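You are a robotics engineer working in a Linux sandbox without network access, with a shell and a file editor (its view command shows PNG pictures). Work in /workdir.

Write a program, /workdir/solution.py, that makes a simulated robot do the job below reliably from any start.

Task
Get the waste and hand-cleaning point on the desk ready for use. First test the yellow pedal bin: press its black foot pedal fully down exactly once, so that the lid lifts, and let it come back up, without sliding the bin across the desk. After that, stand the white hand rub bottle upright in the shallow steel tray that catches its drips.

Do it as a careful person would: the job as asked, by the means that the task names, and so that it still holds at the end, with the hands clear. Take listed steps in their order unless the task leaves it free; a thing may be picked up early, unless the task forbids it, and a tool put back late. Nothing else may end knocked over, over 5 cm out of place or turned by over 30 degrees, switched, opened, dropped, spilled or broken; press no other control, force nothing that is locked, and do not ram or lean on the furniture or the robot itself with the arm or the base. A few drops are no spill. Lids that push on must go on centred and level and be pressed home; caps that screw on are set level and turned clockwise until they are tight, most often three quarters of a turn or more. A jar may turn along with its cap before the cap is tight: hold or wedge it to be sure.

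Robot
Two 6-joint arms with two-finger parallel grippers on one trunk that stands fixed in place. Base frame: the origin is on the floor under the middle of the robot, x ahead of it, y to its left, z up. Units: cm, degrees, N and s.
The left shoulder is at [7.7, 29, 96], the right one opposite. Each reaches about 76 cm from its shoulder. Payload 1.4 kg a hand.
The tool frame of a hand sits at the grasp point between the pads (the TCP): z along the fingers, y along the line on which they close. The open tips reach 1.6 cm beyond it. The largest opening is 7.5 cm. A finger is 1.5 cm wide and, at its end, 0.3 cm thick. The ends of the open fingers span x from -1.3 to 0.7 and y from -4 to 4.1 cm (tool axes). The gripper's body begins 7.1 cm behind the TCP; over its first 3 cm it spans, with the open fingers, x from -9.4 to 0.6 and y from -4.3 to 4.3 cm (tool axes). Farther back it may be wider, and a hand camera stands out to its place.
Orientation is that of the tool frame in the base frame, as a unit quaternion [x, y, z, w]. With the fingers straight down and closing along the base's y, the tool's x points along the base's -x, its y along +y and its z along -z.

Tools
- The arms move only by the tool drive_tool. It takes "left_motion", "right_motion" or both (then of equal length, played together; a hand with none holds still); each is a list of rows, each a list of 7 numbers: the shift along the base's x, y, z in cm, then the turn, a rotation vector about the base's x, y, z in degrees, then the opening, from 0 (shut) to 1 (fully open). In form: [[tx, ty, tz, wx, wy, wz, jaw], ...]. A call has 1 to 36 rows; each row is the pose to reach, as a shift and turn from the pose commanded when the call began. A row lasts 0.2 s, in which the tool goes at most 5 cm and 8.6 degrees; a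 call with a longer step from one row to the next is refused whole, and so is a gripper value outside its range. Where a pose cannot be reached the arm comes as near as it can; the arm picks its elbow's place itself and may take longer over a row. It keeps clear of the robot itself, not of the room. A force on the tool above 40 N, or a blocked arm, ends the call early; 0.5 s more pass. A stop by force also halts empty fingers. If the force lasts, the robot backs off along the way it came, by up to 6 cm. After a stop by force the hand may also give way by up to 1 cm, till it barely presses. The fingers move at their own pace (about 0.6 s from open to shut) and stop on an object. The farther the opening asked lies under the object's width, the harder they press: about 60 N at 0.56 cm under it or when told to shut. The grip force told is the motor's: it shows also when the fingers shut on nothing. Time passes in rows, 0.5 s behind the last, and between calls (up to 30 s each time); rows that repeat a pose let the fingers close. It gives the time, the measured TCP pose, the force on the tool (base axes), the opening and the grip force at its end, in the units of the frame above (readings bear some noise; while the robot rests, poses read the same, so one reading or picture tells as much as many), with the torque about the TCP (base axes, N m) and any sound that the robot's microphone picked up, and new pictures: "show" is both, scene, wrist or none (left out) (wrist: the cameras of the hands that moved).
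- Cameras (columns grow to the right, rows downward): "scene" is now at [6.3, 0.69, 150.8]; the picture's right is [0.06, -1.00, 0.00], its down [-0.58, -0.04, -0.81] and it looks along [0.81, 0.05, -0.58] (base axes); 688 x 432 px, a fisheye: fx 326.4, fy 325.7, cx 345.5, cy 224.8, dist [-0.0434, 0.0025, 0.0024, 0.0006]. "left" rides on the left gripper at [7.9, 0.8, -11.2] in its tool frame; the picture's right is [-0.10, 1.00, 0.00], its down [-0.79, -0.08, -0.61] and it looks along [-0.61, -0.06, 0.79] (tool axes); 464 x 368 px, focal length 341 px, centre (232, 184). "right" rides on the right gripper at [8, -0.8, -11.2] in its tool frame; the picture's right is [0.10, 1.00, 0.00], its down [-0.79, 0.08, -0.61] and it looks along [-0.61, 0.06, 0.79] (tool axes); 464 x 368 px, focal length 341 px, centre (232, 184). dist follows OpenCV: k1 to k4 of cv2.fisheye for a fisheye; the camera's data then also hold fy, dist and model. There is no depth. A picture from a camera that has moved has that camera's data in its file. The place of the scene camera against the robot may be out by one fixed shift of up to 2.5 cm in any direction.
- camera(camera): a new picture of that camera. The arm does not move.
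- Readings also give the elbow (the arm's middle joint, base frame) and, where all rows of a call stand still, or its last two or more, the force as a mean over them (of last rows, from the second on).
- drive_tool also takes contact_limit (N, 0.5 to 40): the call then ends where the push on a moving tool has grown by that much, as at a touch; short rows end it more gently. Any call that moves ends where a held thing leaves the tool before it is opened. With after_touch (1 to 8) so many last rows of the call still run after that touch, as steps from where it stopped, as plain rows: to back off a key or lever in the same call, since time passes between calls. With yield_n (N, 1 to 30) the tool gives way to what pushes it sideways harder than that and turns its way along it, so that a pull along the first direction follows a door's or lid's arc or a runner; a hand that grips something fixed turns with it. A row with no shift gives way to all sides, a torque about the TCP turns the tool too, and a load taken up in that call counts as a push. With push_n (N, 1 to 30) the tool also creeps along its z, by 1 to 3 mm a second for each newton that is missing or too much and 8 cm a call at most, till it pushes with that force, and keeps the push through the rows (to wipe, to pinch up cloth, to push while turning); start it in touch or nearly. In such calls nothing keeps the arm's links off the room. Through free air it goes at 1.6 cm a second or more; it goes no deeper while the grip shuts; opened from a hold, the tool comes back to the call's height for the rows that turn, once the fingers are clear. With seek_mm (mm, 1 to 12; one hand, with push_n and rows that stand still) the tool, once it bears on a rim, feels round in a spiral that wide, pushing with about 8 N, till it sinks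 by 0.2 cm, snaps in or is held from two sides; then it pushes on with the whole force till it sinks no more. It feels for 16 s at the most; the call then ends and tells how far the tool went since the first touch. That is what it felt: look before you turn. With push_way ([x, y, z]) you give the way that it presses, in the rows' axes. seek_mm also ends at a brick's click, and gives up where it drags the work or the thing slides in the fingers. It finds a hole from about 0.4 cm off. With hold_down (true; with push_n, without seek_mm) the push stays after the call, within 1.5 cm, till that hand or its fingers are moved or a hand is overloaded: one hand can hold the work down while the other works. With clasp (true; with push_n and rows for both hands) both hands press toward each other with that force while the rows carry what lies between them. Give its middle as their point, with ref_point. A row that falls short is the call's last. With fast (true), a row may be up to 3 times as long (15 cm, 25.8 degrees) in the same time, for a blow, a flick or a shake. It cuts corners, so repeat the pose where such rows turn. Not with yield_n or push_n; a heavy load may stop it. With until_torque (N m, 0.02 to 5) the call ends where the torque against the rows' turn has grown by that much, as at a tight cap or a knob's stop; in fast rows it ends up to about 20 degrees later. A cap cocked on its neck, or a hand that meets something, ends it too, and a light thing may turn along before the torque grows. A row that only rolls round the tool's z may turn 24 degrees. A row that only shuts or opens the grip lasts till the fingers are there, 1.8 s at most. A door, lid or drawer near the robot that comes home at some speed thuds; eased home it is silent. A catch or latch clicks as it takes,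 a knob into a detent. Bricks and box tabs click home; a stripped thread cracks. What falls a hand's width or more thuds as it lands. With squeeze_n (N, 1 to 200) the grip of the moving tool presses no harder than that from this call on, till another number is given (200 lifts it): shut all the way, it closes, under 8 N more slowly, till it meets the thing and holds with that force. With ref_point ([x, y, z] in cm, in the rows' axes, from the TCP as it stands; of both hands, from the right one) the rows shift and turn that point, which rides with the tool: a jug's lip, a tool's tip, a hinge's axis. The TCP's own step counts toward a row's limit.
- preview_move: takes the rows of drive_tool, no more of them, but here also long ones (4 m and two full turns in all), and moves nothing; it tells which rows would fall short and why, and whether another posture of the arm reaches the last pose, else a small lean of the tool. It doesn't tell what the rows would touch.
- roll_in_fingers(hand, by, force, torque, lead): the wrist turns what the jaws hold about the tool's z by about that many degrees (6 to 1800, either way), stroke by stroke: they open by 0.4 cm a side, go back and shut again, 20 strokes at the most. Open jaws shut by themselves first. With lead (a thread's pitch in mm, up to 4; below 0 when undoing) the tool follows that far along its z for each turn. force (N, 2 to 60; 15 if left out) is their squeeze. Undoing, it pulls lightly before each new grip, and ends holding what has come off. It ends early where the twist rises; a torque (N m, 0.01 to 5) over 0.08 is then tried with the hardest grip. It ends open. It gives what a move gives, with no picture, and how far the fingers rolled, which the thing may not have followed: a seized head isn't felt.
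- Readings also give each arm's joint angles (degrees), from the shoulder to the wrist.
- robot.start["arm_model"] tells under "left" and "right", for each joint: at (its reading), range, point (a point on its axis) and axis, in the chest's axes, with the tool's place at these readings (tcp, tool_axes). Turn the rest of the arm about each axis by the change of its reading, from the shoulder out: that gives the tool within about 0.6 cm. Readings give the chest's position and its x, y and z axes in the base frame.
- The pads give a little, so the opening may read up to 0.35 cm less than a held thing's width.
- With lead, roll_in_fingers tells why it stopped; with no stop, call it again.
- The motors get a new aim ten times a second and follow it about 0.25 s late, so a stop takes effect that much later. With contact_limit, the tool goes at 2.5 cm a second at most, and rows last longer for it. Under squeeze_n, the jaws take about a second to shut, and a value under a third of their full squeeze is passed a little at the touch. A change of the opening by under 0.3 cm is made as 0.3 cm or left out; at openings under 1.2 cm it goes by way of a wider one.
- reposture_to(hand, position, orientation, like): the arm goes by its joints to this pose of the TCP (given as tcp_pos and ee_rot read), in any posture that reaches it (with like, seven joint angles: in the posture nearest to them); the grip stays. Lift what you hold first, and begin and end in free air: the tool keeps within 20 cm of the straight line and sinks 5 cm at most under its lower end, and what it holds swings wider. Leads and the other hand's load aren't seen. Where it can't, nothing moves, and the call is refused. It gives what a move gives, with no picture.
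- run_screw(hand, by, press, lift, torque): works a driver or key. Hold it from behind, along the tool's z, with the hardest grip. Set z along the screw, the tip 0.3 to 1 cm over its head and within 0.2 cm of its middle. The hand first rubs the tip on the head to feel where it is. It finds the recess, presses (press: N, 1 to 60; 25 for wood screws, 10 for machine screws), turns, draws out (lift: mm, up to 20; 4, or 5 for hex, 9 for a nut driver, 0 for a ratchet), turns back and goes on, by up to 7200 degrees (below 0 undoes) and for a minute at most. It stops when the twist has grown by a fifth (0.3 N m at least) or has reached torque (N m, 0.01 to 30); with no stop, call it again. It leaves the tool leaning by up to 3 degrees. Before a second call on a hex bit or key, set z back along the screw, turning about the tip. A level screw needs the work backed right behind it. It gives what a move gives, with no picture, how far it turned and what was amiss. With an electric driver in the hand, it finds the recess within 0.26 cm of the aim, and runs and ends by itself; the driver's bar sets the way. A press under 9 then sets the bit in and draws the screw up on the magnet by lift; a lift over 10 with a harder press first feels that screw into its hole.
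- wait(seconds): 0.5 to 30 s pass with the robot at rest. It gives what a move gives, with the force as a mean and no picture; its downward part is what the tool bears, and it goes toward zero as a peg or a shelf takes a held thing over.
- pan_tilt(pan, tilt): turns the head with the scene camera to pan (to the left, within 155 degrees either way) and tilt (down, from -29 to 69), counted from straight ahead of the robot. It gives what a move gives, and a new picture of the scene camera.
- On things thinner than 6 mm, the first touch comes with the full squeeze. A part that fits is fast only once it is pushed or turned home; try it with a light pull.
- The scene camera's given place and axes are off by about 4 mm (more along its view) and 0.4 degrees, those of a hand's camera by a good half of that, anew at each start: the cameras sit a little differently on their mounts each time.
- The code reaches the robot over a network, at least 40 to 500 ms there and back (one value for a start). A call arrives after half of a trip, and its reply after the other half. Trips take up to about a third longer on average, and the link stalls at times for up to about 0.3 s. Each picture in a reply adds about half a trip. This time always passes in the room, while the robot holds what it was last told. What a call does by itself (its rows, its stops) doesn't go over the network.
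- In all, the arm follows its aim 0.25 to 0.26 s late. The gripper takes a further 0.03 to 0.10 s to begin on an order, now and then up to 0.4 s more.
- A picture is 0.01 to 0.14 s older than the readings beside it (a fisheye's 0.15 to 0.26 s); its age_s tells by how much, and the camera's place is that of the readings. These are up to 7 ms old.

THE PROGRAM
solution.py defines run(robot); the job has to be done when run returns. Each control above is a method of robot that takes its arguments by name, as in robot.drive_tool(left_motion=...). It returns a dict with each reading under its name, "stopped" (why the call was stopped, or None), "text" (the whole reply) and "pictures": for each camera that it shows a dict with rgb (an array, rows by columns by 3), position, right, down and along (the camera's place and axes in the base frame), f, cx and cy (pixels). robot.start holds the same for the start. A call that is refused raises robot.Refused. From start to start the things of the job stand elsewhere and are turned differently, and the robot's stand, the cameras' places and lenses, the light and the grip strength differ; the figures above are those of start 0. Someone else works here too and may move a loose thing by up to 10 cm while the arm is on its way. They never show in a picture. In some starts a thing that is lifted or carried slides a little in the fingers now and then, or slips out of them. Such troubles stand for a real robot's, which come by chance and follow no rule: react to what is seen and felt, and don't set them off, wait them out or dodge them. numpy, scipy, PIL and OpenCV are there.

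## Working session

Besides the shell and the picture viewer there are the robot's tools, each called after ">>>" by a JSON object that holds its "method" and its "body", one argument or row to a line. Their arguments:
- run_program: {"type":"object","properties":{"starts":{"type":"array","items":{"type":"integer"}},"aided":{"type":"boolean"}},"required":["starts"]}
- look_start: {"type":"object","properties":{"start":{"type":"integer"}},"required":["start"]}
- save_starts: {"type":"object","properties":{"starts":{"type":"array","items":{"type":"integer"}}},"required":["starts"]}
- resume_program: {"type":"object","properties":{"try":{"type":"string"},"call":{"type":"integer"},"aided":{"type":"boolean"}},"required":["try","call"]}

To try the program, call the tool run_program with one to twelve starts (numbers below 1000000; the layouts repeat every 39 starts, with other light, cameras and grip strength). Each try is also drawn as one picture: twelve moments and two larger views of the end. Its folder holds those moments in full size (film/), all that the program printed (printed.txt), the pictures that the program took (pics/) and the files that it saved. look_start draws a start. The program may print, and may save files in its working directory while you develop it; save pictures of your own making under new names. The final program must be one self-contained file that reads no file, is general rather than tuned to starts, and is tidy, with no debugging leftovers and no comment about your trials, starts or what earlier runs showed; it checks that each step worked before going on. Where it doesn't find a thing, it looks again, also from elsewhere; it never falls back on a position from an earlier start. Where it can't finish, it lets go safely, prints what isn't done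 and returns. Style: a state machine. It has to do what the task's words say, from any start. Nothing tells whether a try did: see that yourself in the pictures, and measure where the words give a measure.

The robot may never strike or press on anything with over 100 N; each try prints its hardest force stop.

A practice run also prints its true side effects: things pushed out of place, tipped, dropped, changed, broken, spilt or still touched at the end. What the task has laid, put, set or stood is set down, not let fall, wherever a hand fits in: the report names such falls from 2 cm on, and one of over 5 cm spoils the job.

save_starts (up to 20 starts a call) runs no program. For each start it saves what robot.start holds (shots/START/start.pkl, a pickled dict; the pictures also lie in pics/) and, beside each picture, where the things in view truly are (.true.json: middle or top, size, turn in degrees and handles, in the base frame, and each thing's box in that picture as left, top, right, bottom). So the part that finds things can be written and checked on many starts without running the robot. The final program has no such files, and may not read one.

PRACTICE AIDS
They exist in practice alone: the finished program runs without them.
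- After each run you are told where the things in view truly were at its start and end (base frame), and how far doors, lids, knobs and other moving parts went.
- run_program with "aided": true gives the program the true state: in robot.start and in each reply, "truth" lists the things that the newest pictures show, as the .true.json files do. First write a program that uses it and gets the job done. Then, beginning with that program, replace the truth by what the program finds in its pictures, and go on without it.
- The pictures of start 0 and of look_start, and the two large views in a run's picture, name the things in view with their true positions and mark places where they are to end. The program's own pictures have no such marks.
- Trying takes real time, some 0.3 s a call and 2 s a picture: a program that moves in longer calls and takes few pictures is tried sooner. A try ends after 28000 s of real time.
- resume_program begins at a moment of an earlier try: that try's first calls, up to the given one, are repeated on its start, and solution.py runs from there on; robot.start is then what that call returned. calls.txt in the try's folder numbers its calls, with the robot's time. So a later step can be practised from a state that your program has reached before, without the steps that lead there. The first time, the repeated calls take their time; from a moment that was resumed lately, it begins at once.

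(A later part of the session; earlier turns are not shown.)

View /workdir/view/z.png

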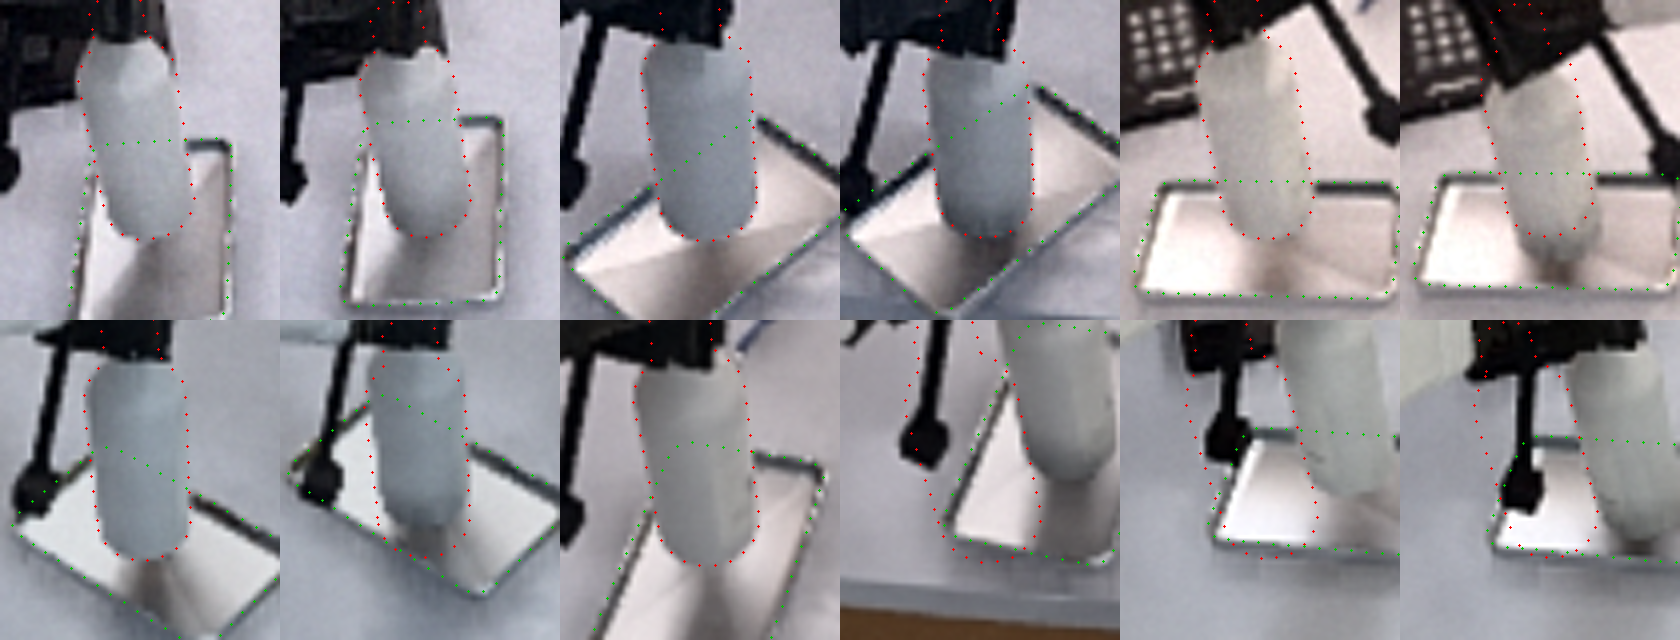

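```bash
cd /workdir/dev && wc -l src/*.py && cat src/00_head.py src/10_kin.py src/20_view.py
```

```text
   74 src/00_head.py
  106 src/10_kin.py
  286 src/20_view.py
  171 src/30_things.py
  109 src/40_arm.py
  118 src/50_plan.py
  257 src/60_job.py
 1121 total
"""Test the pedal bin once, then stand the hand rub bottle in its drip tray.

Lengths are in cm, angles in degrees and forces in N, all in the robot's base frame.
"""
from collections import Counter
from enum import Enum, auto
from functools import cached_property
from itertools import product
from typing import NamedTuple

import cv2
import numpy as np
from scipy import ndimage
from scipy.spatial import ConvexHull
from scipy.spatial.transform import Rotation

UP = np.array([0.0, 0.0, 1.0])


def unit(vectors):
    return vectors / (np.linalg.norm(vectors, axis=-1, keepdims=True) + 1e-12)


def turned(axes, *angles):
    """Rotation matrices for turns about the named axes, one after the other."""
    angles = np.stack(np.broadcast_arrays(*angles), axis=-1)
    matrices = Rotation.from_euler(axes, angles.reshape(-1, len(axes)), degrees=True).as_matrix()
    return matrices.reshape(*angles.shape[:-1], 3, 3)


def heading(angle):
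    return np.array([np.cos(np.radians(angle)), np.sin(np.radians(angle)), 0.0])


def bearing(vector):
    return np.degrees(np.arctan2(vector[1], vector[0]))


def twisted(vectors):
    """Rotation matrices for rotation vectors."""
    return Rotation.from_rotvec(np.radians(vectors)).as_matrix()


class Pose(NamedTuple):
    rotation: np.ndarray
    origin: np.ndarray

    def of(self, points):
        """Where points given in this frame lie in the base frame."""
        return points @ self.rotation.T + self.origin

    def __matmul__(self, other):
        return Pose(self.rotation @ other.rotation, self.of(other.origin))

    def inverse(self):
        return Pose(self.rotation.T, -self.origin @ self.rotation)


def lathe(*profile):
    """Points of a solid of revolution about z, given as (radius, height) pairs."""
    angle = np.radians(np.arange(0, 360, 5))
    return np.concatenate([np.stack([r * np.cos(angle), r * np.sin(angle), np.full_like(angle, h)], axis=1)
                           for r, h in profile])


def slab(length, width, corner, *profile):
    """Points of a plate with rounded corners, given as (inset, height) pairs."""
    angle = np.radians(np.arange(5, 360, 10))
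    way = np.stack([np.cos(angle), np.sin(angle)], axis=1)
    core = np.sign(way) * [length / 2 - corner, width / 2 - corner]
    return np.concatenate([np.column_stack([core + (corner - inset) * way, np.full_like(angle, h)])
                           for inset, h in profile])


# ---------------------------------------------------------------- the arms' geometry

# Joint order: swing, shoulder, elbow, wrist pitch, wrist yaw, wrist roll.
SHOULDER_OUT, UPPER_ARM, FOREARM, WRIST = 2.0, 26.4, np.array([24.5, 0.0, 6.0]), 7.4
TCP_IN_WRIST = np.array([4.4, 0.0, 16.63])
FINGERTIP = np.array([0.0, 0.0, 1.6])
LEVEL_TOOL = np.array([[0.0, 0.0, 1.0], [0.0, 1.0, 0.0], [-1.0, 0.0, 0.0]])
JOINT_LOW = np.array([-140.0, -70.0, 22.0, -84.0, -80.0, -112.0])
JOINT_HIGH = np.array([140.0, 112.0, 165.0, 84.0, 80.0, 112.0])
STIFFNESS = np.array([80.0, 80.0, 80.0, 11.0, 10.0, 10.0])  # N m per radian

# Balls (x, y, z, radius) in the tool frame that fill out one finger, the gripper and its camera.
FINGER_BALLS = np.array([[-0.3, 0.2, 0.9, 0.8], [-0.4, 0.4, -1.2, 1.1], [-0.9, 0.8, -3.6, 1.5],
                         [-0.9, 1.0, -6.0, 1.6], [-3.4, 1.0, -6.0, 1.6], [-6.0, 0.6, -7.2, 1.1], [-8.3, 0.6, -7.6, 1.0]])
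BODY_BALLS = np.array([[x, y, -8.2, 1.2] for x in (-8.4, -5.7, -3.0, -0.4) for y in (-3.3, 0.0, 3.3)]
                      + [[x, y, -11.0, 1.8] for x in (-7.6, -4.4, -1.2) for y in (-3.8, 0.0, 3.8)]
                      + [[-4.4, 0.0, z, 3.3] for z in (-14.0, -17.0)])
CAMERA_BALLS = np.array([[8.5, 0.0, -12.0, 2.1], [5.5, 0.0, -12.3, 1.0], [2.5, 0.0, -12.6, 1.0]])
# Corners of the convex pieces of one finger and of the gripper's body, as its own camera sees them.
FINGER_PIECES = [np.array([[x, y, z] for x in (-1.3, 0.7) for y, z in corners])
                 for corners in ([(0, 1.6), (0.3, 1.6), (0, -1.2), (0.8, -1.2)],
                                 [(0, -1.2), (0.8, -1.2), (2.9, -5.0), (2.9, -7.0), (0, -7.0)])]
BODY_PIECE = np.array(list(product((-9.4, 0.6), (-6.0, 6.0), (-9.5, -6.4))))


def tool_axes(yaw, pitch, roll=0.0):
    """Tool orientation with the fingers heading along yaw and pitch degrees below level."""
    return turned("ZYX", yaw, pitch, roll) @ LEVEL_TOOL


class Chain:
    """The kinematics of one arm. Postures are arrays of joint angles and may be stacked."""

    def __init__(self, start, side):
        self.side, self.sign = side, 1.0 if side == "left" else -1.0
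        points = np.array(start["arm_model"][side]["point"]) + start["chest position"]
        self.base = np.array([points[0, 0], points[0, 1], points[1, 2]])

    def posture(self, reply):
        swing, shoulder, _, elbow, pitch, yaw, roll = reply[self.side + "_joint angles"]
        return np.array([-self.sign * swing, shoulder, elbow, pitch, self.sign * (yaw - 90), -self.sign * roll])

    def frames(self, posture):
        """Origins and axes of the links from the turret to the tool."""
        swing, shoulder, elbow, pitch, yaw, roll = np.moveaxis(posture, -1, 0)
        axes = [turned("Z", swing), turned("ZY", swing, shoulder), turned("ZY", swing, shoulder + elbow - 90),
                turned("ZY", swing, shoulder + elbow - 90 + pitch)]
        axes.append(axes[3] @ turned("Z", yaw))
        axes.append(axes[4] @ turned("X", roll) @ LEVEL_TOOL)
        links = [SHOULDER_OUT * axes[0][..., 0], UPPER_ARM * axes[1][..., 2], axes[2] @ FOREARM,
                 WRIST * axes[3][..., 0], axes[5] @ TCP_IN_WRIST]
        return self.base + np.cumsum([0 * links[0], *links], axis=0), axes

    def tool(self, posture):
        origins, axes = self.frames(posture)
        return origins[5], axes[5]

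    def solve(self, position, rotation):
        """The posture for a tool pose; NaN where there is none."""
        wrist = position - rotation @ TCP_IN_WRIST - self.base
        swing = np.degrees(np.arctan2(wrist[..., 1], wrist[..., 0]))
        local = turned("Z", -swing) @ rotation @ LEVEL_TOOL.T
        pitch = np.arctan2(-local[..., 2, 0], local[..., 0, 0])
        yaw = np.arcsin(np.clip(local[..., 1, 0], -1, 1))
        roll = np.arctan2(-local[..., 1, 2], local[..., 1, 1])
        out = np.hypot(wrist[..., 0], wrist[..., 1]) - SHOULDER_OUT - WRIST * np.cos(pitch)
        up = wrist[..., 2] + WRIST * np.sin(pitch)
        fore = np.linalg.norm(FOREARM)
        cosine = (out ** 2 + up ** 2 - UPPER_ARM ** 2 - fore ** 2) / (2 * UPPER_ARM * fore)
        bend = np.arccos(np.where(np.abs(cosine) < 1, cosine, np.nan))
        shoulder = np.arctan2(out, up) - np.arctan2(fore * np.sin(bend), UPPER_ARM + fore * np.cos(bend))
        elbow = bend + np.arctan2(FOREARM[2], FOREARM[0])
        rest = np.degrees([shoulder, elbow, pitch - shoulder - elbow + np.pi / 2, yaw, roll])
        posture = np.stack([swing, *rest], axis=-1)
        return np.where(allowed(posture)[..., None], posture, np.nan)

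    def torques(self, posture, push, at):
        """Joint torques (N m) with which the tool point `at` exerts the force `push`."""
        origins, axes = self.frames(posture)
        point = origins[5] + axes[5] @ at
        hinges = [axes[0][..., 2], axes[1][..., 1], axes[2][..., 1], axes[3][..., 1], axes[4][..., 2], axes[4][..., 0]]
        return np.stack([np.sum(np.cross(point - origins[min(k, 4)], push) * hinge, axis=-1)
                         for k, hinge in enumerate(hinges)], axis=-1) / 100

    def balls(self, posture, opening):
        """Centres and radii of balls that fill out the arm; those of the two fingers come first."""
        origins, axes = self.frames(posture)
        finger = FINGER_BALLS + [0, opening / 2, 0, 0]
        hand = np.concatenate([finger, finger * [1, -1, 1, 1], BODY_BALLS,
                               CAMERA_BALLS + [0, 0.8 * self.sign, 0, 0]])
        links = [(5, hand),
                 (3, np.array([[0, -1.5, 0, 3.8], [0, 1.5, 0, 3.8], [3.5, 0, 3.5, 3.2], [7.4, 0, 5.8, 3.7]])),
                 (2, np.array([[x, 0, 6.0, 3.4] for x in range(6, 23, 4)] + [[2, 0, 4, 4.6], [0, 0, 0, 5.2]])),
                 (1, np.array([[0, 0, z, 3.6] for z in range(0, 22, 4)]))]
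        centres = [origins[k][..., None, :] + balls[:, :3] @ np.swapaxes(axes[k], -1, -2) for k, balls in links]
        return np.concatenate(centres, axis=-2), np.concatenate([balls[:, 3] for _, balls in links])

    def parked(self, swing):
        """The arm folded over its shoulder, clear of everything on the desk."""
        return self.solve(self.base + 26 * heading(swing) + 5 * UP, tool_axes(swing, 78))


def allowed(posture):
    return np.all((posture > JOINT_LOW) & (posture < JOINT_HIGH), axis=-1)


# ---------------------------------------------------------------- pictures

class View:
    """A picture together with the camera that took it."""

    def __init__(self, picture, shift=(0.0, 0.0, 0.0)):
        self.rgb = np.asarray(picture["rgb"], np.float32)
        self.eye = np.asarray(picture["position"], float) + shift
        self.axes = np.array([picture["right"], picture["down"], picture["along"]], float)
        self.focal = np.array([picture["f"], picture.get("fy", picture["f"])], float)
        self.centre = np.array([picture["cx"], picture["cy"]], float) - 0.5
        self.dist = picture["dist"] if picture.get("model") == "fisheye" else None
        self.size = np.array(self.rgb.shape[1::-1])
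        self.hidden = np.zeros(self.rgb.shape[:2], np.uint8)

    def project(self, points):
        local = (np.asarray(points, float) - self.eye) @ self.axes.T
        if self.dist is None:
            scale = 1.0 / np.maximum(local[..., 2], 1e-3)
        else:
            radius = np.hypot(local[..., 0], local[..., 1]) + 1e-9
            angle = np.arctan2(radius, local[..., 2])
            scale = angle * np.polyval([*self.dist[::-1], 1.0], angle ** 2) / radius
        return local[..., :2] * scale[..., None] * self.focal + self.centre

    def rays(self, pixels):
        flat = (np.asarray(pixels, float) - self.centre) / self.focal
        bent = np.linalg.norm(flat, axis=-1, keepdims=True) + 1e-9
        angle = np.arctan(bent)
        if self.dist is not None:
            for _ in range(8):
                angle = bent / np.polyval([*self.dist[::-1], 1.0], angle ** 2)
        return np.concatenate([flat / bent * np.sin(angle), np.cos(angle)], axis=-1) @ self.axes

    def on_level(self, pixel, height):
        """The point at this height that a pixel shows."""
        ray = self.rays(pixel)
        return self.eye + ray * (height - self.eye[2]) / min(ray[2], -0.05)

    def shows(self, pixels, margin=3):
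        """Which pixels lie in the picture and are not covered by anything known."""
        inside = np.all((pixels >= margin) & (pixels <= self.size - 1 - margin), axis=-1)
        return inside & (nearest(self.hidden, pixels) == 0)

    def before(self, solid, points):
        """Which points lie on lines of sight that pass through this convex solid, or just by it."""
        flatten = flattener(self.eye, solid.mean(axis=0))
        sides = ConvexHull(flatten(solid)).equations
        return (flatten(points) @ sides[:, :2].T + sides[:, 2]).max(axis=1) < 0.006

    def cover(self, solids, margin):
        """Mark what lies behind these convex solids as not to be seen."""
        for solid in solids:
            pixels = np.clip(self.project(solid), -2000, 2000)
            hull = cv2.convexHull(np.rint(pixels).astype(np.int32))
            cv2.fillConvexPoly(self.hidden, hull, 1)
            cv2.polylines(self.hidden, [hull], True, 1, 2 * margin + 1)

    def cover_balls(self, centres, radii):
        """Mark what lies behind these balls as not to be seen."""
        sizes = radii * self.focal[0] / np.linalg.norm(centres - self.eye, axis=1)
        for pixel, size in zip(np.rint(self.project(centres)).astype(int).tolist(), sizes):
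            cv2.circle(self.hidden, pixel, int(size), 1, -1)

    @cached_property
    def smooth(self):
        return cv2.GaussianBlur(self.rgb, (0, 0), 0.8)

    @cached_property
    def tone(self):
        """Logarithmic colour, in which an edge is as strong in shade as in light."""
        return np.log(self.smooth + 25.0)

    @cached_property
    def is_pale(self):
        low, high = self.smooth.min(axis=2), self.smooth.max(axis=2)
        return (low > 0.68 * high) & (low > 0.4 * np.percentile(low, 80))

    @cached_property
    def is_yellow(self):
        red, green, blue = np.moveaxis(self.smooth, -1, 0)
        return (green - blue > 0.45 * green + 12) & (green > 0.74 * red) & (green < 1.2 * red)

    @cached_property
    def yellow(self):
        """How yellow each pixel is: 0 for grey, about 1 for the bin."""
        red, green, blue = np.moveaxis(self.smooth, -1, 0)
        amount = np.minimum(red, green) - blue - 3 * np.maximum(red - 1.35 * green, 0)
        return np.maximum(amount, 0) / (np.median(amount[self.is_yellow]) if self.is_yellow.any() else 255)

    @cached_property
    def dark(self):
        """How dark each pixel is beside the bin's yellow, from 0 to 1."""
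        level = np.median(self.smooth[self.is_yellow, 0]) if self.is_yellow.any() else 160
        return np.clip((0.8 - self.smooth.max(axis=2) / level) / 0.3, 0, 1)


def grid(left, right, top, bottom, step):
    return np.mgrid[left:right:step, top:bottom:step].reshape(2, -1).T


def grain(image, faint, blur):
    """Direction of the edges in an image as complex numbers of doubled angle, at most 1 long."""
    slope = np.atleast_3d(cv2.Sobel(image, cv2.CV_32F, 1, 0) + 1j * cv2.Sobel(image, cv2.CV_32F, 0, 1)) / 8
    field = (slope ** 2).mean(axis=2) / ((np.abs(slope) ** 2).mean(axis=2) + faint ** 2)
    return ndimage.gaussian_filter(field, blur).astype(np.complex64)


def alignment(grains, normals):
    """1 where an outline with these normals runs along the edges, -1 where it crosses them."""
    return (grains * (normals[:, 0] - 1j * normals[:, 1]) ** 2).real


def nearest(image, pixels):
    """Values of an image at the pixels nearest to an array of places."""
    index = np.clip(np.rint(pixels), 0, np.array(image.shape[1::-1]) - 1).astype(int)
    return image[index[..., 1], index[..., 0]]


def sample(image, pixels):
    """Values of an image at an array of sub-pixel places."""
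    x, y = pixels[..., 0], pixels[..., 1]
    if image.ndim == 2:
        return ndimage.map_coordinates(image, [y, x], order=1, mode="nearest")
    return np.stack([sample(image[..., k], pixels) for k in range(image.shape[2])], axis=-1)


def flattener(eye, target):
    """The projection of an ideal camera at eye that looks at target."""
    ahead = unit(target - eye)
    right = unit(np.cross(ahead, UP))
    axes = np.array([right, np.cross(ahead, right), ahead])

    def flatten(points):
        local = (points - eye) @ axes.T
        return local[:, :2] / np.maximum(local[:, 2:], 0.5)
    return flatten


def outline(eye, solids, spacing=0.009):
    """Points on the joint silhouette of convex solids seen from eye, and its direction there."""
    flatten = flattener(eye, np.concatenate(solids).mean(axis=0))
    hulls = [ConvexHull(flatten(solid)) for solid in solids]
    points, ways = [], []
    for solid, hull in zip(solids, hulls):
        loop = np.append(hull.vertices, hull.vertices[0])
        rays = unit(solid[loop] - eye)
        along = np.append(0.0, np.cumsum(np.linalg.norm(np.diff(rays, axis=0), axis=1)))
        at = np.arange(spacing / 2, along[-1], spacing)
        point = np.stack([np.interp(at, along, solid[loop, k]) for k in range(3)], axis=1)
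        way = unit(np.diff(solid[loop], axis=0)[np.searchsorted(along, at) - 1])
        keep = np.ones(len(at), bool)
        for other in hulls:
            if other is not hull:
                sides = flatten(point) @ other.equations[:, :2].T + other.equations[:, 2]
                keep &= sides.max(axis=1) > 1e-4
        points.append(point[keep])
        ways.append(way[keep])
    return np.concatenate(points), np.concatenate(ways)


def in_picture(view, points, ways):
    """Pixels of outline points, and the outward normals there."""
    pixels = view.project(points)
    along = unit(view.project(points + 0.05 * ways) - pixels)
    return pixels, np.stack([along[..., 1], -along[..., 0]], axis=-1)


def edge_strength(slope, sign):
    return sign * slope.mean(axis=-1) if sign else np.sqrt((slope ** 2).mean(axis=-1))


def find_edges(image, pixels, normals, reach, sign):
    """Offset along each normal to the best edge within reach, and that edge's strength."""
    steps = np.arange(-reach - 1.5, reach + 1.6, 0.5)
    along = np.stack([-normals[:, 1], normals[:, 0]], axis=1)
    line = pixels[:, None] + steps[None, :, None] * normals[:, None]
    profile = sum(sample(image, line + side * along[:, None]) for side in (-1.2, 0.0, 1.2)) / 3
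    slope = np.atleast_3d(profile[:, 4:] - profile[:, :-4]) / 2
    strength = np.maximum(edge_strength(slope, sign), 0.0)
    steps = steps[2:-2]
    before, here, after = strength[:, :-2], strength[:, 1:-1], strength[:, 2:]
    merit = np.sqrt(here) * np.exp(-0.5 * (steps[1:-1] / reach) ** 2) * ((here >= before) & (here > after))
    rows, best = np.arange(len(pixels)), merit.argmax(axis=1)
    before, here, after = before[rows, best], here[rows, best], after[rows, best]
    fraction = np.clip(0.5 * (after - before) / np.maximum(2 * here - before - after, 1e-9), -0.5, 0.5)
    return steps[1:-1][best] + 0.5 * fraction, here * (merit[rows, best] > 0)


class Part(NamedTuple):
    """Convex solids whose joint outline shows as an edge in a picture."""
    solids: list
    image: np.ndarray   # the form of the picture in which the edge shows best
    sign: int           # +1: the image rises outwards, -1: it falls, 0: either
    faint: float        # the weakest slope that counts as an edge
    behind: tuple = ()  # the parts that may hide this one


class Fit:
    """Lays the outlines of a model on the edges of a picture.

    place(values) gives the model's pose. guess and spread are what is known
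    of the values beforehand. shares tells for each part how much of its outline fits.
    """

    def __init__(self, view, parts, place, guess, spread):
        self.view, self.parts, self.place = view, parts, place
        self.guess, self.spread = np.array(guess, float), np.array(spread, float)
        self.values = self.guess.copy()
        self.shares = np.zeros(len(parts))

    @property
    def pose(self):
        return self.place(self.values)

    def trace(self, k):
        """Part k's outline, where other parts leave it free: own points, pixels and normals."""
        view, pose = self.view, self.pose
        points, ways = outline(view.eye, [pose.of(solid) for solid in self.parts[k].solids])
        pixels, normals = in_picture(view, points, ways)
        free = (points - view.eye) @ view.axes[2] > 1.0
        for j in self.parts[k].behind:
            for solid in self.parts[j].solids:
                free &= ~view.before(pose.of(solid), points)
        return (points[free] - pose.origin) @ pose.rotation, pixels[free], normals[free]

    def slide(self, field, reach, step, depth):
        """The shift in the picture at which the outlines run best along the grain, and how well.

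        Only those stretches count that are pale at a depth of so many pixels inside.
        """
        view = self.view
        _, pixels, normals = map(np.concatenate, zip(*map(self.trace, range(len(self.parts)))))
        seen = np.any([view.shows(pixels + shift) for shift in reach / 2 * grid(-1, 2, -1, 2, 1)], axis=0)
        least = 0.6 * max(seen.sum(), min(len(seen), 60))
        stride = 1 + seen.sum() // 120
        pixels, normals = pixels[seen][::stride], normals[seen][::stride]
        shifts = grid(-reach, reach + 1, -reach, reach + 1, step)
        moved = pixels + shifts[:, None]
        free = view.shows(moved)
        match = alignment(nearest(field, moved), normals) * nearest(view.is_pale, moved - depth * normals)
        score = np.sum(match * free, axis=1) / np.maximum(free.sum(axis=1), least / stride + 1)
        return shifts[score.argmax()], score.max()

    def search(self, merit, rounds=7, draws=300):
        """Draw values ever closer round those that merit(array of values) likes best."""
        random = np.random.default_rng(0)
        root = np.diag(1.3 * self.spread)
        for _ in range(rounds):
            values = self.values + random.standard_normal((draws, len(self.values))) @ root.T
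            score = merit(values) - 0.002 * np.sum(((values - self.guess) / self.spread) ** 2, axis=1)
            best = values[np.argsort(-score)[:draws // 10]]
            self.values = best.mean(axis=0)
            root = np.linalg.cholesky(1.3 * np.cov(best.T) + 0.1 * root @ root.T)
        return self

    def refine(self, reaches):
        """Pull the outlines onto the nearest edges, looking ever less far for them."""
        for reach in reaches:
            found = []
            for k, part in enumerate(self.parts):
                points, pixels, normals = self.trace(k)
                seen = self.view.shows(pixels)
                offset, strength = find_edges(part.image, pixels[seen], normals[seen], reach, part.sign)
                found.append((points[seen], pixels[seen] + offset[:, None] * normals[seen],
                              normals[seen], strength > part.faint))
            soft = max(0.5, reach / 4)
            for _ in range(4):
                miss = np.concatenate(self.misses(self.values, found))
                slopes = np.stack([(np.concatenate(self.misses(self.values + step, found)) - miss) / 1e-3
                                   for step in 1e-3 * np.diag(self.spread)], axis=1)
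                weight = 0.25 / (soft ** 2 + miss ** 2)
                self.values = self.values - self.spread * np.linalg.solve(
                    (slopes.T * weight) @ slopes + np.eye(len(self.values)),
                    slopes.T @ (weight * miss) + (self.values - self.guess) / self.spread)
        self.found = found
        self.shares = np.array([np.sum(np.abs(miss) < 1.2) / max(len(item[0]), 15)
                                for miss, item in zip(self.misses(self.values, found), found)])
        return self

    def misses(self, values, found):
        pose = self.place(values)
        return [np.sum((self.view.project(pose.of(points)) - edges) * normals, axis=1)[good]
                for points, edges, normals, good in found]
```

```bash
cd /workdir/dev && cat src/30_things.py src/40_arm.py
```

```text
# ---------------------------------------------------------------- the things on the desk

DESK = 75.0

# Each thing's frame lies in the middle of its foot. The bin's pedal points along -x.
BIN_RADIUS, BIN_HEIGHT = 12.1, 37.4
BIN_FOOT = lathe((12.3, 0.0), (12.3, 2.45))
BIN_WALL = lathe((BIN_RADIUS, 2.45), (BIN_RADIUS, 33.5))
BIN_LID = lathe((12.55, 34.9), (12.55, 35.7), (10.8, BIN_HEIGHT))
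LID_HINGE = np.array([12.5, 0.0, 34.9])
PEDAL = slab(4.87, 9.25, 1.1, (0.45, 3.2), (0.0, 3.65), (0.0, 3.9), (0.45, 4.35)) - [15.04, 0.0, 0.0]
PEDAL_SPOT = np.array([-15.0, 0.0, 4.4])

BOTTLE_RADIUS, BOTTLE_HEIGHT, CAP_RADIUS = 3.4, 19.0, 1.77
BOTTLE = [lathe((2.5, 0.0), (3.13, 0.27), (BOTTLE_RADIUS, 0.9), (BOTTLE_RADIUS, 13.06), (3.32, 13.52),
                (3.08, 14.03), (1.48, 16.54)),
          lathe((1.48, 16.45), (1.48, 16.97)),
          lathe((CAP_RADIUS, 16.97), (CAP_RADIUS, 18.87), (1.64, BOTTLE_HEIGHT))]
GRIP_HEIGHT, BOTTLE_WEIGHT = 17.6, 6.0
CAP_TOP = lathe((1.72, BOTTLE_HEIGHT))

TRAY_HEIGHT, TRAY_FLOOR = 1.8, 0.3
TRAY_RIM = slab(19.8, 11.8, 1.6, (0.0, 1.45))
TRAY_BED = slab(18.55, 10.55, 1.0, (0.0, 0.65))


def bin_merit(view, place, pixels):
    """Rates poses of the bin by whether these pixels are yellow on its wall and dark on pedal and foot."""
    pixels = pixels[view.shows(pixels)]
    rays = view.rays(pixels)
    yellow, dark = np.clip(4 * (sample(view.yellow, pixels) - 0.45), -1, 1), 2 * sample(view.dark, pixels) - 1
    pedal_box = np.array([PEDAL.min(axis=0), PEDAL.max(axis=0)])[:, None]

    def rate(values):
        rotation, origin = place(values)
        eye, ways = (view.eye - origin) @ rotation, rays @ rotation
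        square, dot = ways[:, 0] ** 2 + ways[:, 1] ** 2, ways[:, :2] @ eye[:2]
        root = dot ** 2 - square * (eye[:2] @ eye[:2] - BIN_RADIUS ** 2)
        height = np.where((root > 0) & (dot < 0), eye[2] - ways[:, 2] * (dot + np.sqrt(np.abs(root))) / square, -1)
        crossings = (pedal_box - eye) / ways
        black = (crossings.min(axis=0).max(axis=1) < crossings.max(axis=0).min(axis=1)) | (np.abs(height - 1.3) < 1.3)
        return (dark[black].sum() + yellow[~black & (height > 0) & (height < 34)].sum()) / 500
    return lambda draws: np.array([rate(values) for values in draws])


def bin_parts(view, faint):
    return [Part([PEDAL], view.tone, 1, 0.025),
            Part([BIN_WALL, BIN_LID], view.yellow, -1, faint, behind=(0,)),
            Part([BIN_FOOT], view.tone, 1, 0.04, behind=(0, 1))]


def yellow_patch(view):
    """Pixels of the largest yellow patch, or None."""
    mask = cv2.morphologyEx(view.is_yellow.astype(np.uint8), cv2.MORPH_CLOSE, np.ones((9, 9), np.uint8))
    count, labels, stats, _ = cv2.connectedComponentsWithStats(mask)
    areas = stats[1:, cv2.CC_STAT_AREA]
    if count < 2 or areas.max() < 1000:
        return None
    return np.argwhere(labels == 1 + areas.argmax())[:, ::-1]


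def find_bin(view):
    """The bin's pose as the head camera shows it, or None."""
    patch = yellow_patch(view)
    if patch is None:
        return None
    middle = view.on_level(patch.mean(axis=0), DESK + BIN_HEIGHT / 2 + 3)

    def place(values):
        return Pose(turned("Z", values[3]), values[:3])
    fit = Fit(view, bin_parts(view, 0.04), place, [*middle[:2], DESK, bearing(middle - view.eye)], [4, 4, 2, 35])
    (left, top), (right, bottom) = patch.min(axis=0) - 15, patch.max(axis=0) + 30
    pixels = np.concatenate([grid(left, right, top, bottom, 4), grid(left, right, bottom - 70, bottom, 2)])
    fit.search(bin_merit(view, place, pixels), rounds=9).refine((5, 3, 2))
    note('bin', shares=fit.shares, fit=fit)
    return fit.pose if fit.shares[0] > 0.4 and fit.shares[1] > 0.5 else None


def lid_angle(view, bin_pose):
    """How far the lid stands open, or None where it is not to be seen."""
    def place(values):
        return Pose(bin_pose.rotation @ turned("Y", values[0]), bin_pose.of(LID_HINGE))
    fit = Fit(view, [Part([BIN_LID - LID_HINGE], view.yellow, -1, 0.04)], place, [0], [90])
    angles, scores = np.arange(-4.0, 96.0), []
    for angle in angles:
        fit.values = [angle]
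        _, pixels, normals = fit.trace(0)
        step = sample(view.yellow, pixels - 1.5 * normals) - sample(view.yellow, pixels + 1.5 * normals)
        scores.append(np.mean(step * view.shows(pixels)))
    note('lid', score=max(scores))
    return angles[np.argmax(scores)] if max(scores) > 0.1 else None


def desk_spots(around, radius):
    """Places on the desk, 10 cm apart, that cover a circle."""
    steps = grid(-7, 8, -7, 8, 1) * 10.0
    return [np.array([*(around[:2] + step), DESK]) for step in steps if np.linalg.norm(step) < radius + 3]


def lay(view, parts, pose):
    """The fit of a thing that may lie a little shifted and turned on its level."""
    def place(values):
        return Pose(turned("Z", values[2]) @ pose.rotation, pose.origin + [values[0], values[1], 0])
    return Fit(view, parts, place, np.zeros(3), [1.0, 1.0, 6.0])


def scan(view, parts, poses, faint, depth):
    """The best place for a pale thing within some 6 cm of one of these poses, and how well it shows."""
    coarse, fine, hits, fits = grain(view.tone, faint, 1.2), grain(view.tone, faint, 0.7), [], []
    for pose in poses:
        middle = pose.of(parts[0].solids[0].mean(axis=0))
        pixel, scale = view.project(middle), view.focal[0] / np.linalg.norm(middle - view.eye)
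        if np.all((pixel > 0) & (pixel < view.size)):
            shift, score = lay(view, parts, pose).slide(coarse, 2 * int(3 * scale), 2, depth)
            hits.append((score, pose._replace(origin=pose.origin + view.on_level(pixel + shift, middle[2]) - middle)))
    for _, pose in sorted(hits, key=lambda hit: -hit[0])[:12]:
        fit = lay(view, parts, pose).refine((3, 2, 2))
        fits.append((fit.slide(fine, 0, 1, depth)[1] * np.sqrt(fit.shares.mean()), fit.pose))
    note('scan', fits=fits)
    return max(fits, key=lambda fit: fit[0], default=(0.0, None))


def find_bottle(view, around, radius):
    """The pose of the standing bottle, or None."""
    parts = [Part(BOTTLE, view.tone, 0, 0.01), Part([CAP_TOP], view.tone, -1, 0.015)]
    score, pose = scan(view, parts, [Pose(np.eye(3), spot) for spot in desk_spots(around, radius)], 0.012, 3)
    return pose if score > 0.3 else None


def find_tray(view, around, radius):
    """The pose of the tray, or None."""
    parts = [Part([TRAY_RIM], view.tone, 1, 0.03), Part([TRAY_BED], view.tone, -1, 0.03)]
    poses = [Pose(*both) for both in product(turned("Z", np.arange(0, 180, 10)), desk_spots(around, radius))]
    score, pose = scan(view, parts, poses, 0.04, 6)
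    return pose if score > 0.25 else None


def sight_pedal(view, tcp, bin_pose, expected, play):
    """The shift of the bin and its twist about the TCP as the hand camera shows them, or None."""
    def place(values):
        rotation = twisted(values[3:])
        return Pose(rotation @ bin_pose.rotation, tcp + rotation @ (bin_pose.origin + values[:3] - tcp))
    near, wide = (Fit(view, bin_parts(view, 0.01), place, expected, play * np.repeat([1, 2.5], 3)) for _ in range(2))
    near.refine((10, 6, 3, 2))
    wide.search(bin_merit(view, place, grid(3, view.size[0], 3, view.size[1], 7))).refine((10, 6, 3, 2))
    fit = max(near, wide, key=lambda fit: fit.shares @ [2, 1, 1])
    note('pedal', shares=fit.shares, values=fit.values, fit=fit)
    return fit.values if fit.shares[0] > 0.35 and fit.shares @ [2, 1, 1] > 1.4 else None


def sight_bottle(view, expected, play):
    """The bottle's pose as the hand camera shows it within play of the expected one, or None."""
    cap = expected.of(GRIP_HEIGHT * UP)
    ray = unit(cap - view.eye)

    def place(values):
        rotation = expected.rotation @ twisted([values[3], values[4], 0.0])
        return Pose(rotation, cap + values[:3] - GRIP_HEIGHT * rotation[:, 2])
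    fit = Fit(view, [Part(BOTTLE, view.tone, 0, 0.006)], place, np.zeros(5), play * np.array([1, 1, 1, 1.3, 1.3]))
    field, hits = grain(view.tone, 0.01, 2.0), []
    for farther, lean in product(np.arange(-play, play + 0.1, play / 3), play * np.arange(-2, 3)):
        fit.values = np.append(farther * ray, lean * unit((ray @ expected.rotation)[:2]))
        scale = view.focal[0] / ((cap + farther * ray - view.eye) @ view.axes[2])
        shift, score = fit.slide(field, 3 * int(0.4 * play * scale), 3, 5)
        hits.append((score, fit.values + np.append(shift @ view.axes[:2] / scale, [0, 0])))
    score, fit.values = max(hits, key=lambda hit: hit[0])
    fit.refine((8, 5, 3, 2))
    note('cap', score=score, shares=fit.shares, values=fit.values, fit=fit)
    return fit.pose if score > 0.35 and fit.shares[0] > 0.5 else None


# ---------------------------------------------------------------- driving an arm

FRICTION_LAG = np.array([0.2, 0.5, 0.4, 0.45, 0.3, 0.3])  # degrees by which a moving joint trails
MOST_ROWS, ROW_TURN = 36, 7.5


class Setback(Exception):
    """A step did not work."""


def between(postures, step):
    """A path through postures on which no joint turns by more than step at a time."""
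    path = [postures[0][None]]
    for here, there in zip(postures, postures[1:]):
        path.append(np.linspace(here, there, int(np.abs(there - here).max() / step) + 2)[1:])
    return np.concatenate(path)


class Arm(Chain):
    """Drives one arm. Its joints are soft, so each command leads the aim by what they will give."""

    def __init__(self, robot, side):
        super().__init__(robot.start, side)
        self.robot, self.jaw = robot, 1.0
        self.read(robot.start)
        self.start_over()

    def read(self, reply):
        self.now = self.posture(reply)
        self.position = np.array(reply[self.side + "_tcp_pos"])
        self.rotation = Rotation.from_quat(reply[self.side + "_ee_rot"]).as_matrix()
        self.force = np.array(reply[self.side + "_ft_force"])
        self.opening = reply[self.side + "_gripper_width"]

    def start_over(self):
        """Take the measured posture as the commanded one, as the robot does after a stop."""
        self.aim = self.command = self.now
        self.push, self.lead, self.trim = np.zeros(3), np.zeros(6), np.zeros(6)

    def give(self, posture, push):
        return np.degrees(self.torques(posture, push, FINGERTIP) / STIFFNESS)

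    def move(self, postures=(), pace=4.0, push=None, rest=1, **options):
        """Go through the postures at pace cm a row, while the tool's push changes evenly to push."""
        aims = between([self.aim, self.aim, *postures], 1.0)
        pushes = np.linspace(self.push, self.push if push is None else push, len(aims))
        leads = [self.lead]
        for step in np.diff(aims, axis=0):
            leads.append(np.clip(leads[-1] + 5 * step, -FRICTION_LAG, FRICTION_LAG))
        commands = aims + self.give(aims, pushes) + leads + self.trim
        self.aim, self.push, self.lead = aims[-1], pushes[-1], leads[-1]
        self.send(between([self.command, *commands[1:]], 0.5), pace, rest, options)

    def send(self, commands, pace, rest, options):
        positions, rotations = self.tool(commands)
        turns = Rotation.from_matrix(rotations[1:] @ np.swapaxes(rotations[:-1], 1, 2)).magnitude()
        steps = np.maximum(np.linalg.norm(np.diff(positions, axis=0), axis=1) / pace, np.degrees(turns) / ROW_TURN)
        clock = np.append(0.0, np.cumsum(steps + 1e-6))
        ticks = np.append(np.linspace(0, clock[-1], int(clock[-1]) + 2)[1:], [clock[-1]] * rest)
        commands = np.stack([np.interp(ticks, clock, joint) for joint in commands.T], axis=1)
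        for batch in np.array_split(commands, -(-len(commands) // MOST_ROWS)):
            (origin, axes), (positions, rotations) = self.tool(self.command), self.tool(batch)
            rows = np.column_stack([positions - origin, Rotation.from_matrix(rotations @ axes.T).as_rotvec(degrees=True),
                                    np.full(len(batch), self.jaw)])
            reply = self.robot.drive_tool(**{self.side + "_motion": rows.tolist()}, **options)
            self.command = batch[-1]
            self.read(reply)
            trouble = reply["stopped"] or next((key for key in reply if "out of reach" in key), None)
            if trouble:
                self.start_over()
                raise Setback(f"the {self.side} arm stopped: {trouble}")

    def go(self, position, rotation=None, **options):
        """Move the tool along a straight line."""
        start, axes = self.tool(self.aim)
        twist = Rotation.from_matrix((axes if rotation is None else rotation) @ axes.T).as_rotvec(degrees=True)
        shares = np.linspace(0, 1, 12)[1:, None]
        postures = self.solve(start + shares * (position - start), twisted(shares * twist) @ axes)
        if np.isnan(postures).any():
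            raise Setback(f"the {self.side} arm does not reach far enough")
        self.move(postures, **options)

    def shift(self, by, **options):
        self.go(self.tool(self.aim)[0] + by, **options)

    def settle(self, within=0.2):
        """Trim the command until the tool rests at its aim."""
        for _ in range(3):
            if np.linalg.norm(self.tool(self.aim)[0] - self.position) < within:
                return
            miss = self.aim - self.now
            miss *= np.abs(miss) > 0.1
            self.trim = self.trim + 0.8 * miss
            self.lead = np.clip(self.lead + 2 * miss, -FRICTION_LAG, FRICTION_LAG)
            self.move(pace=1.0)

    def grip(self, jaw, **options):
        if jaw != self.jaw:
            self.jaw = jaw
            self.move(rest=6, **options)

    def look(self):
        """A picture of the hand's camera, with the gripper masked out."""
        view = View(self.robot.camera(camera=self.side)["pictures"][self.side])
        fingers = [(piece + [0, self.opening / 2, 0]) * [1, side, 1] for piece in FINGER_PIECES for side in (1, -1)]
        view.cover(map(Pose(self.rotation, self.position).of, [BODY_PIECE, *fingers]), 9)
        return view
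```

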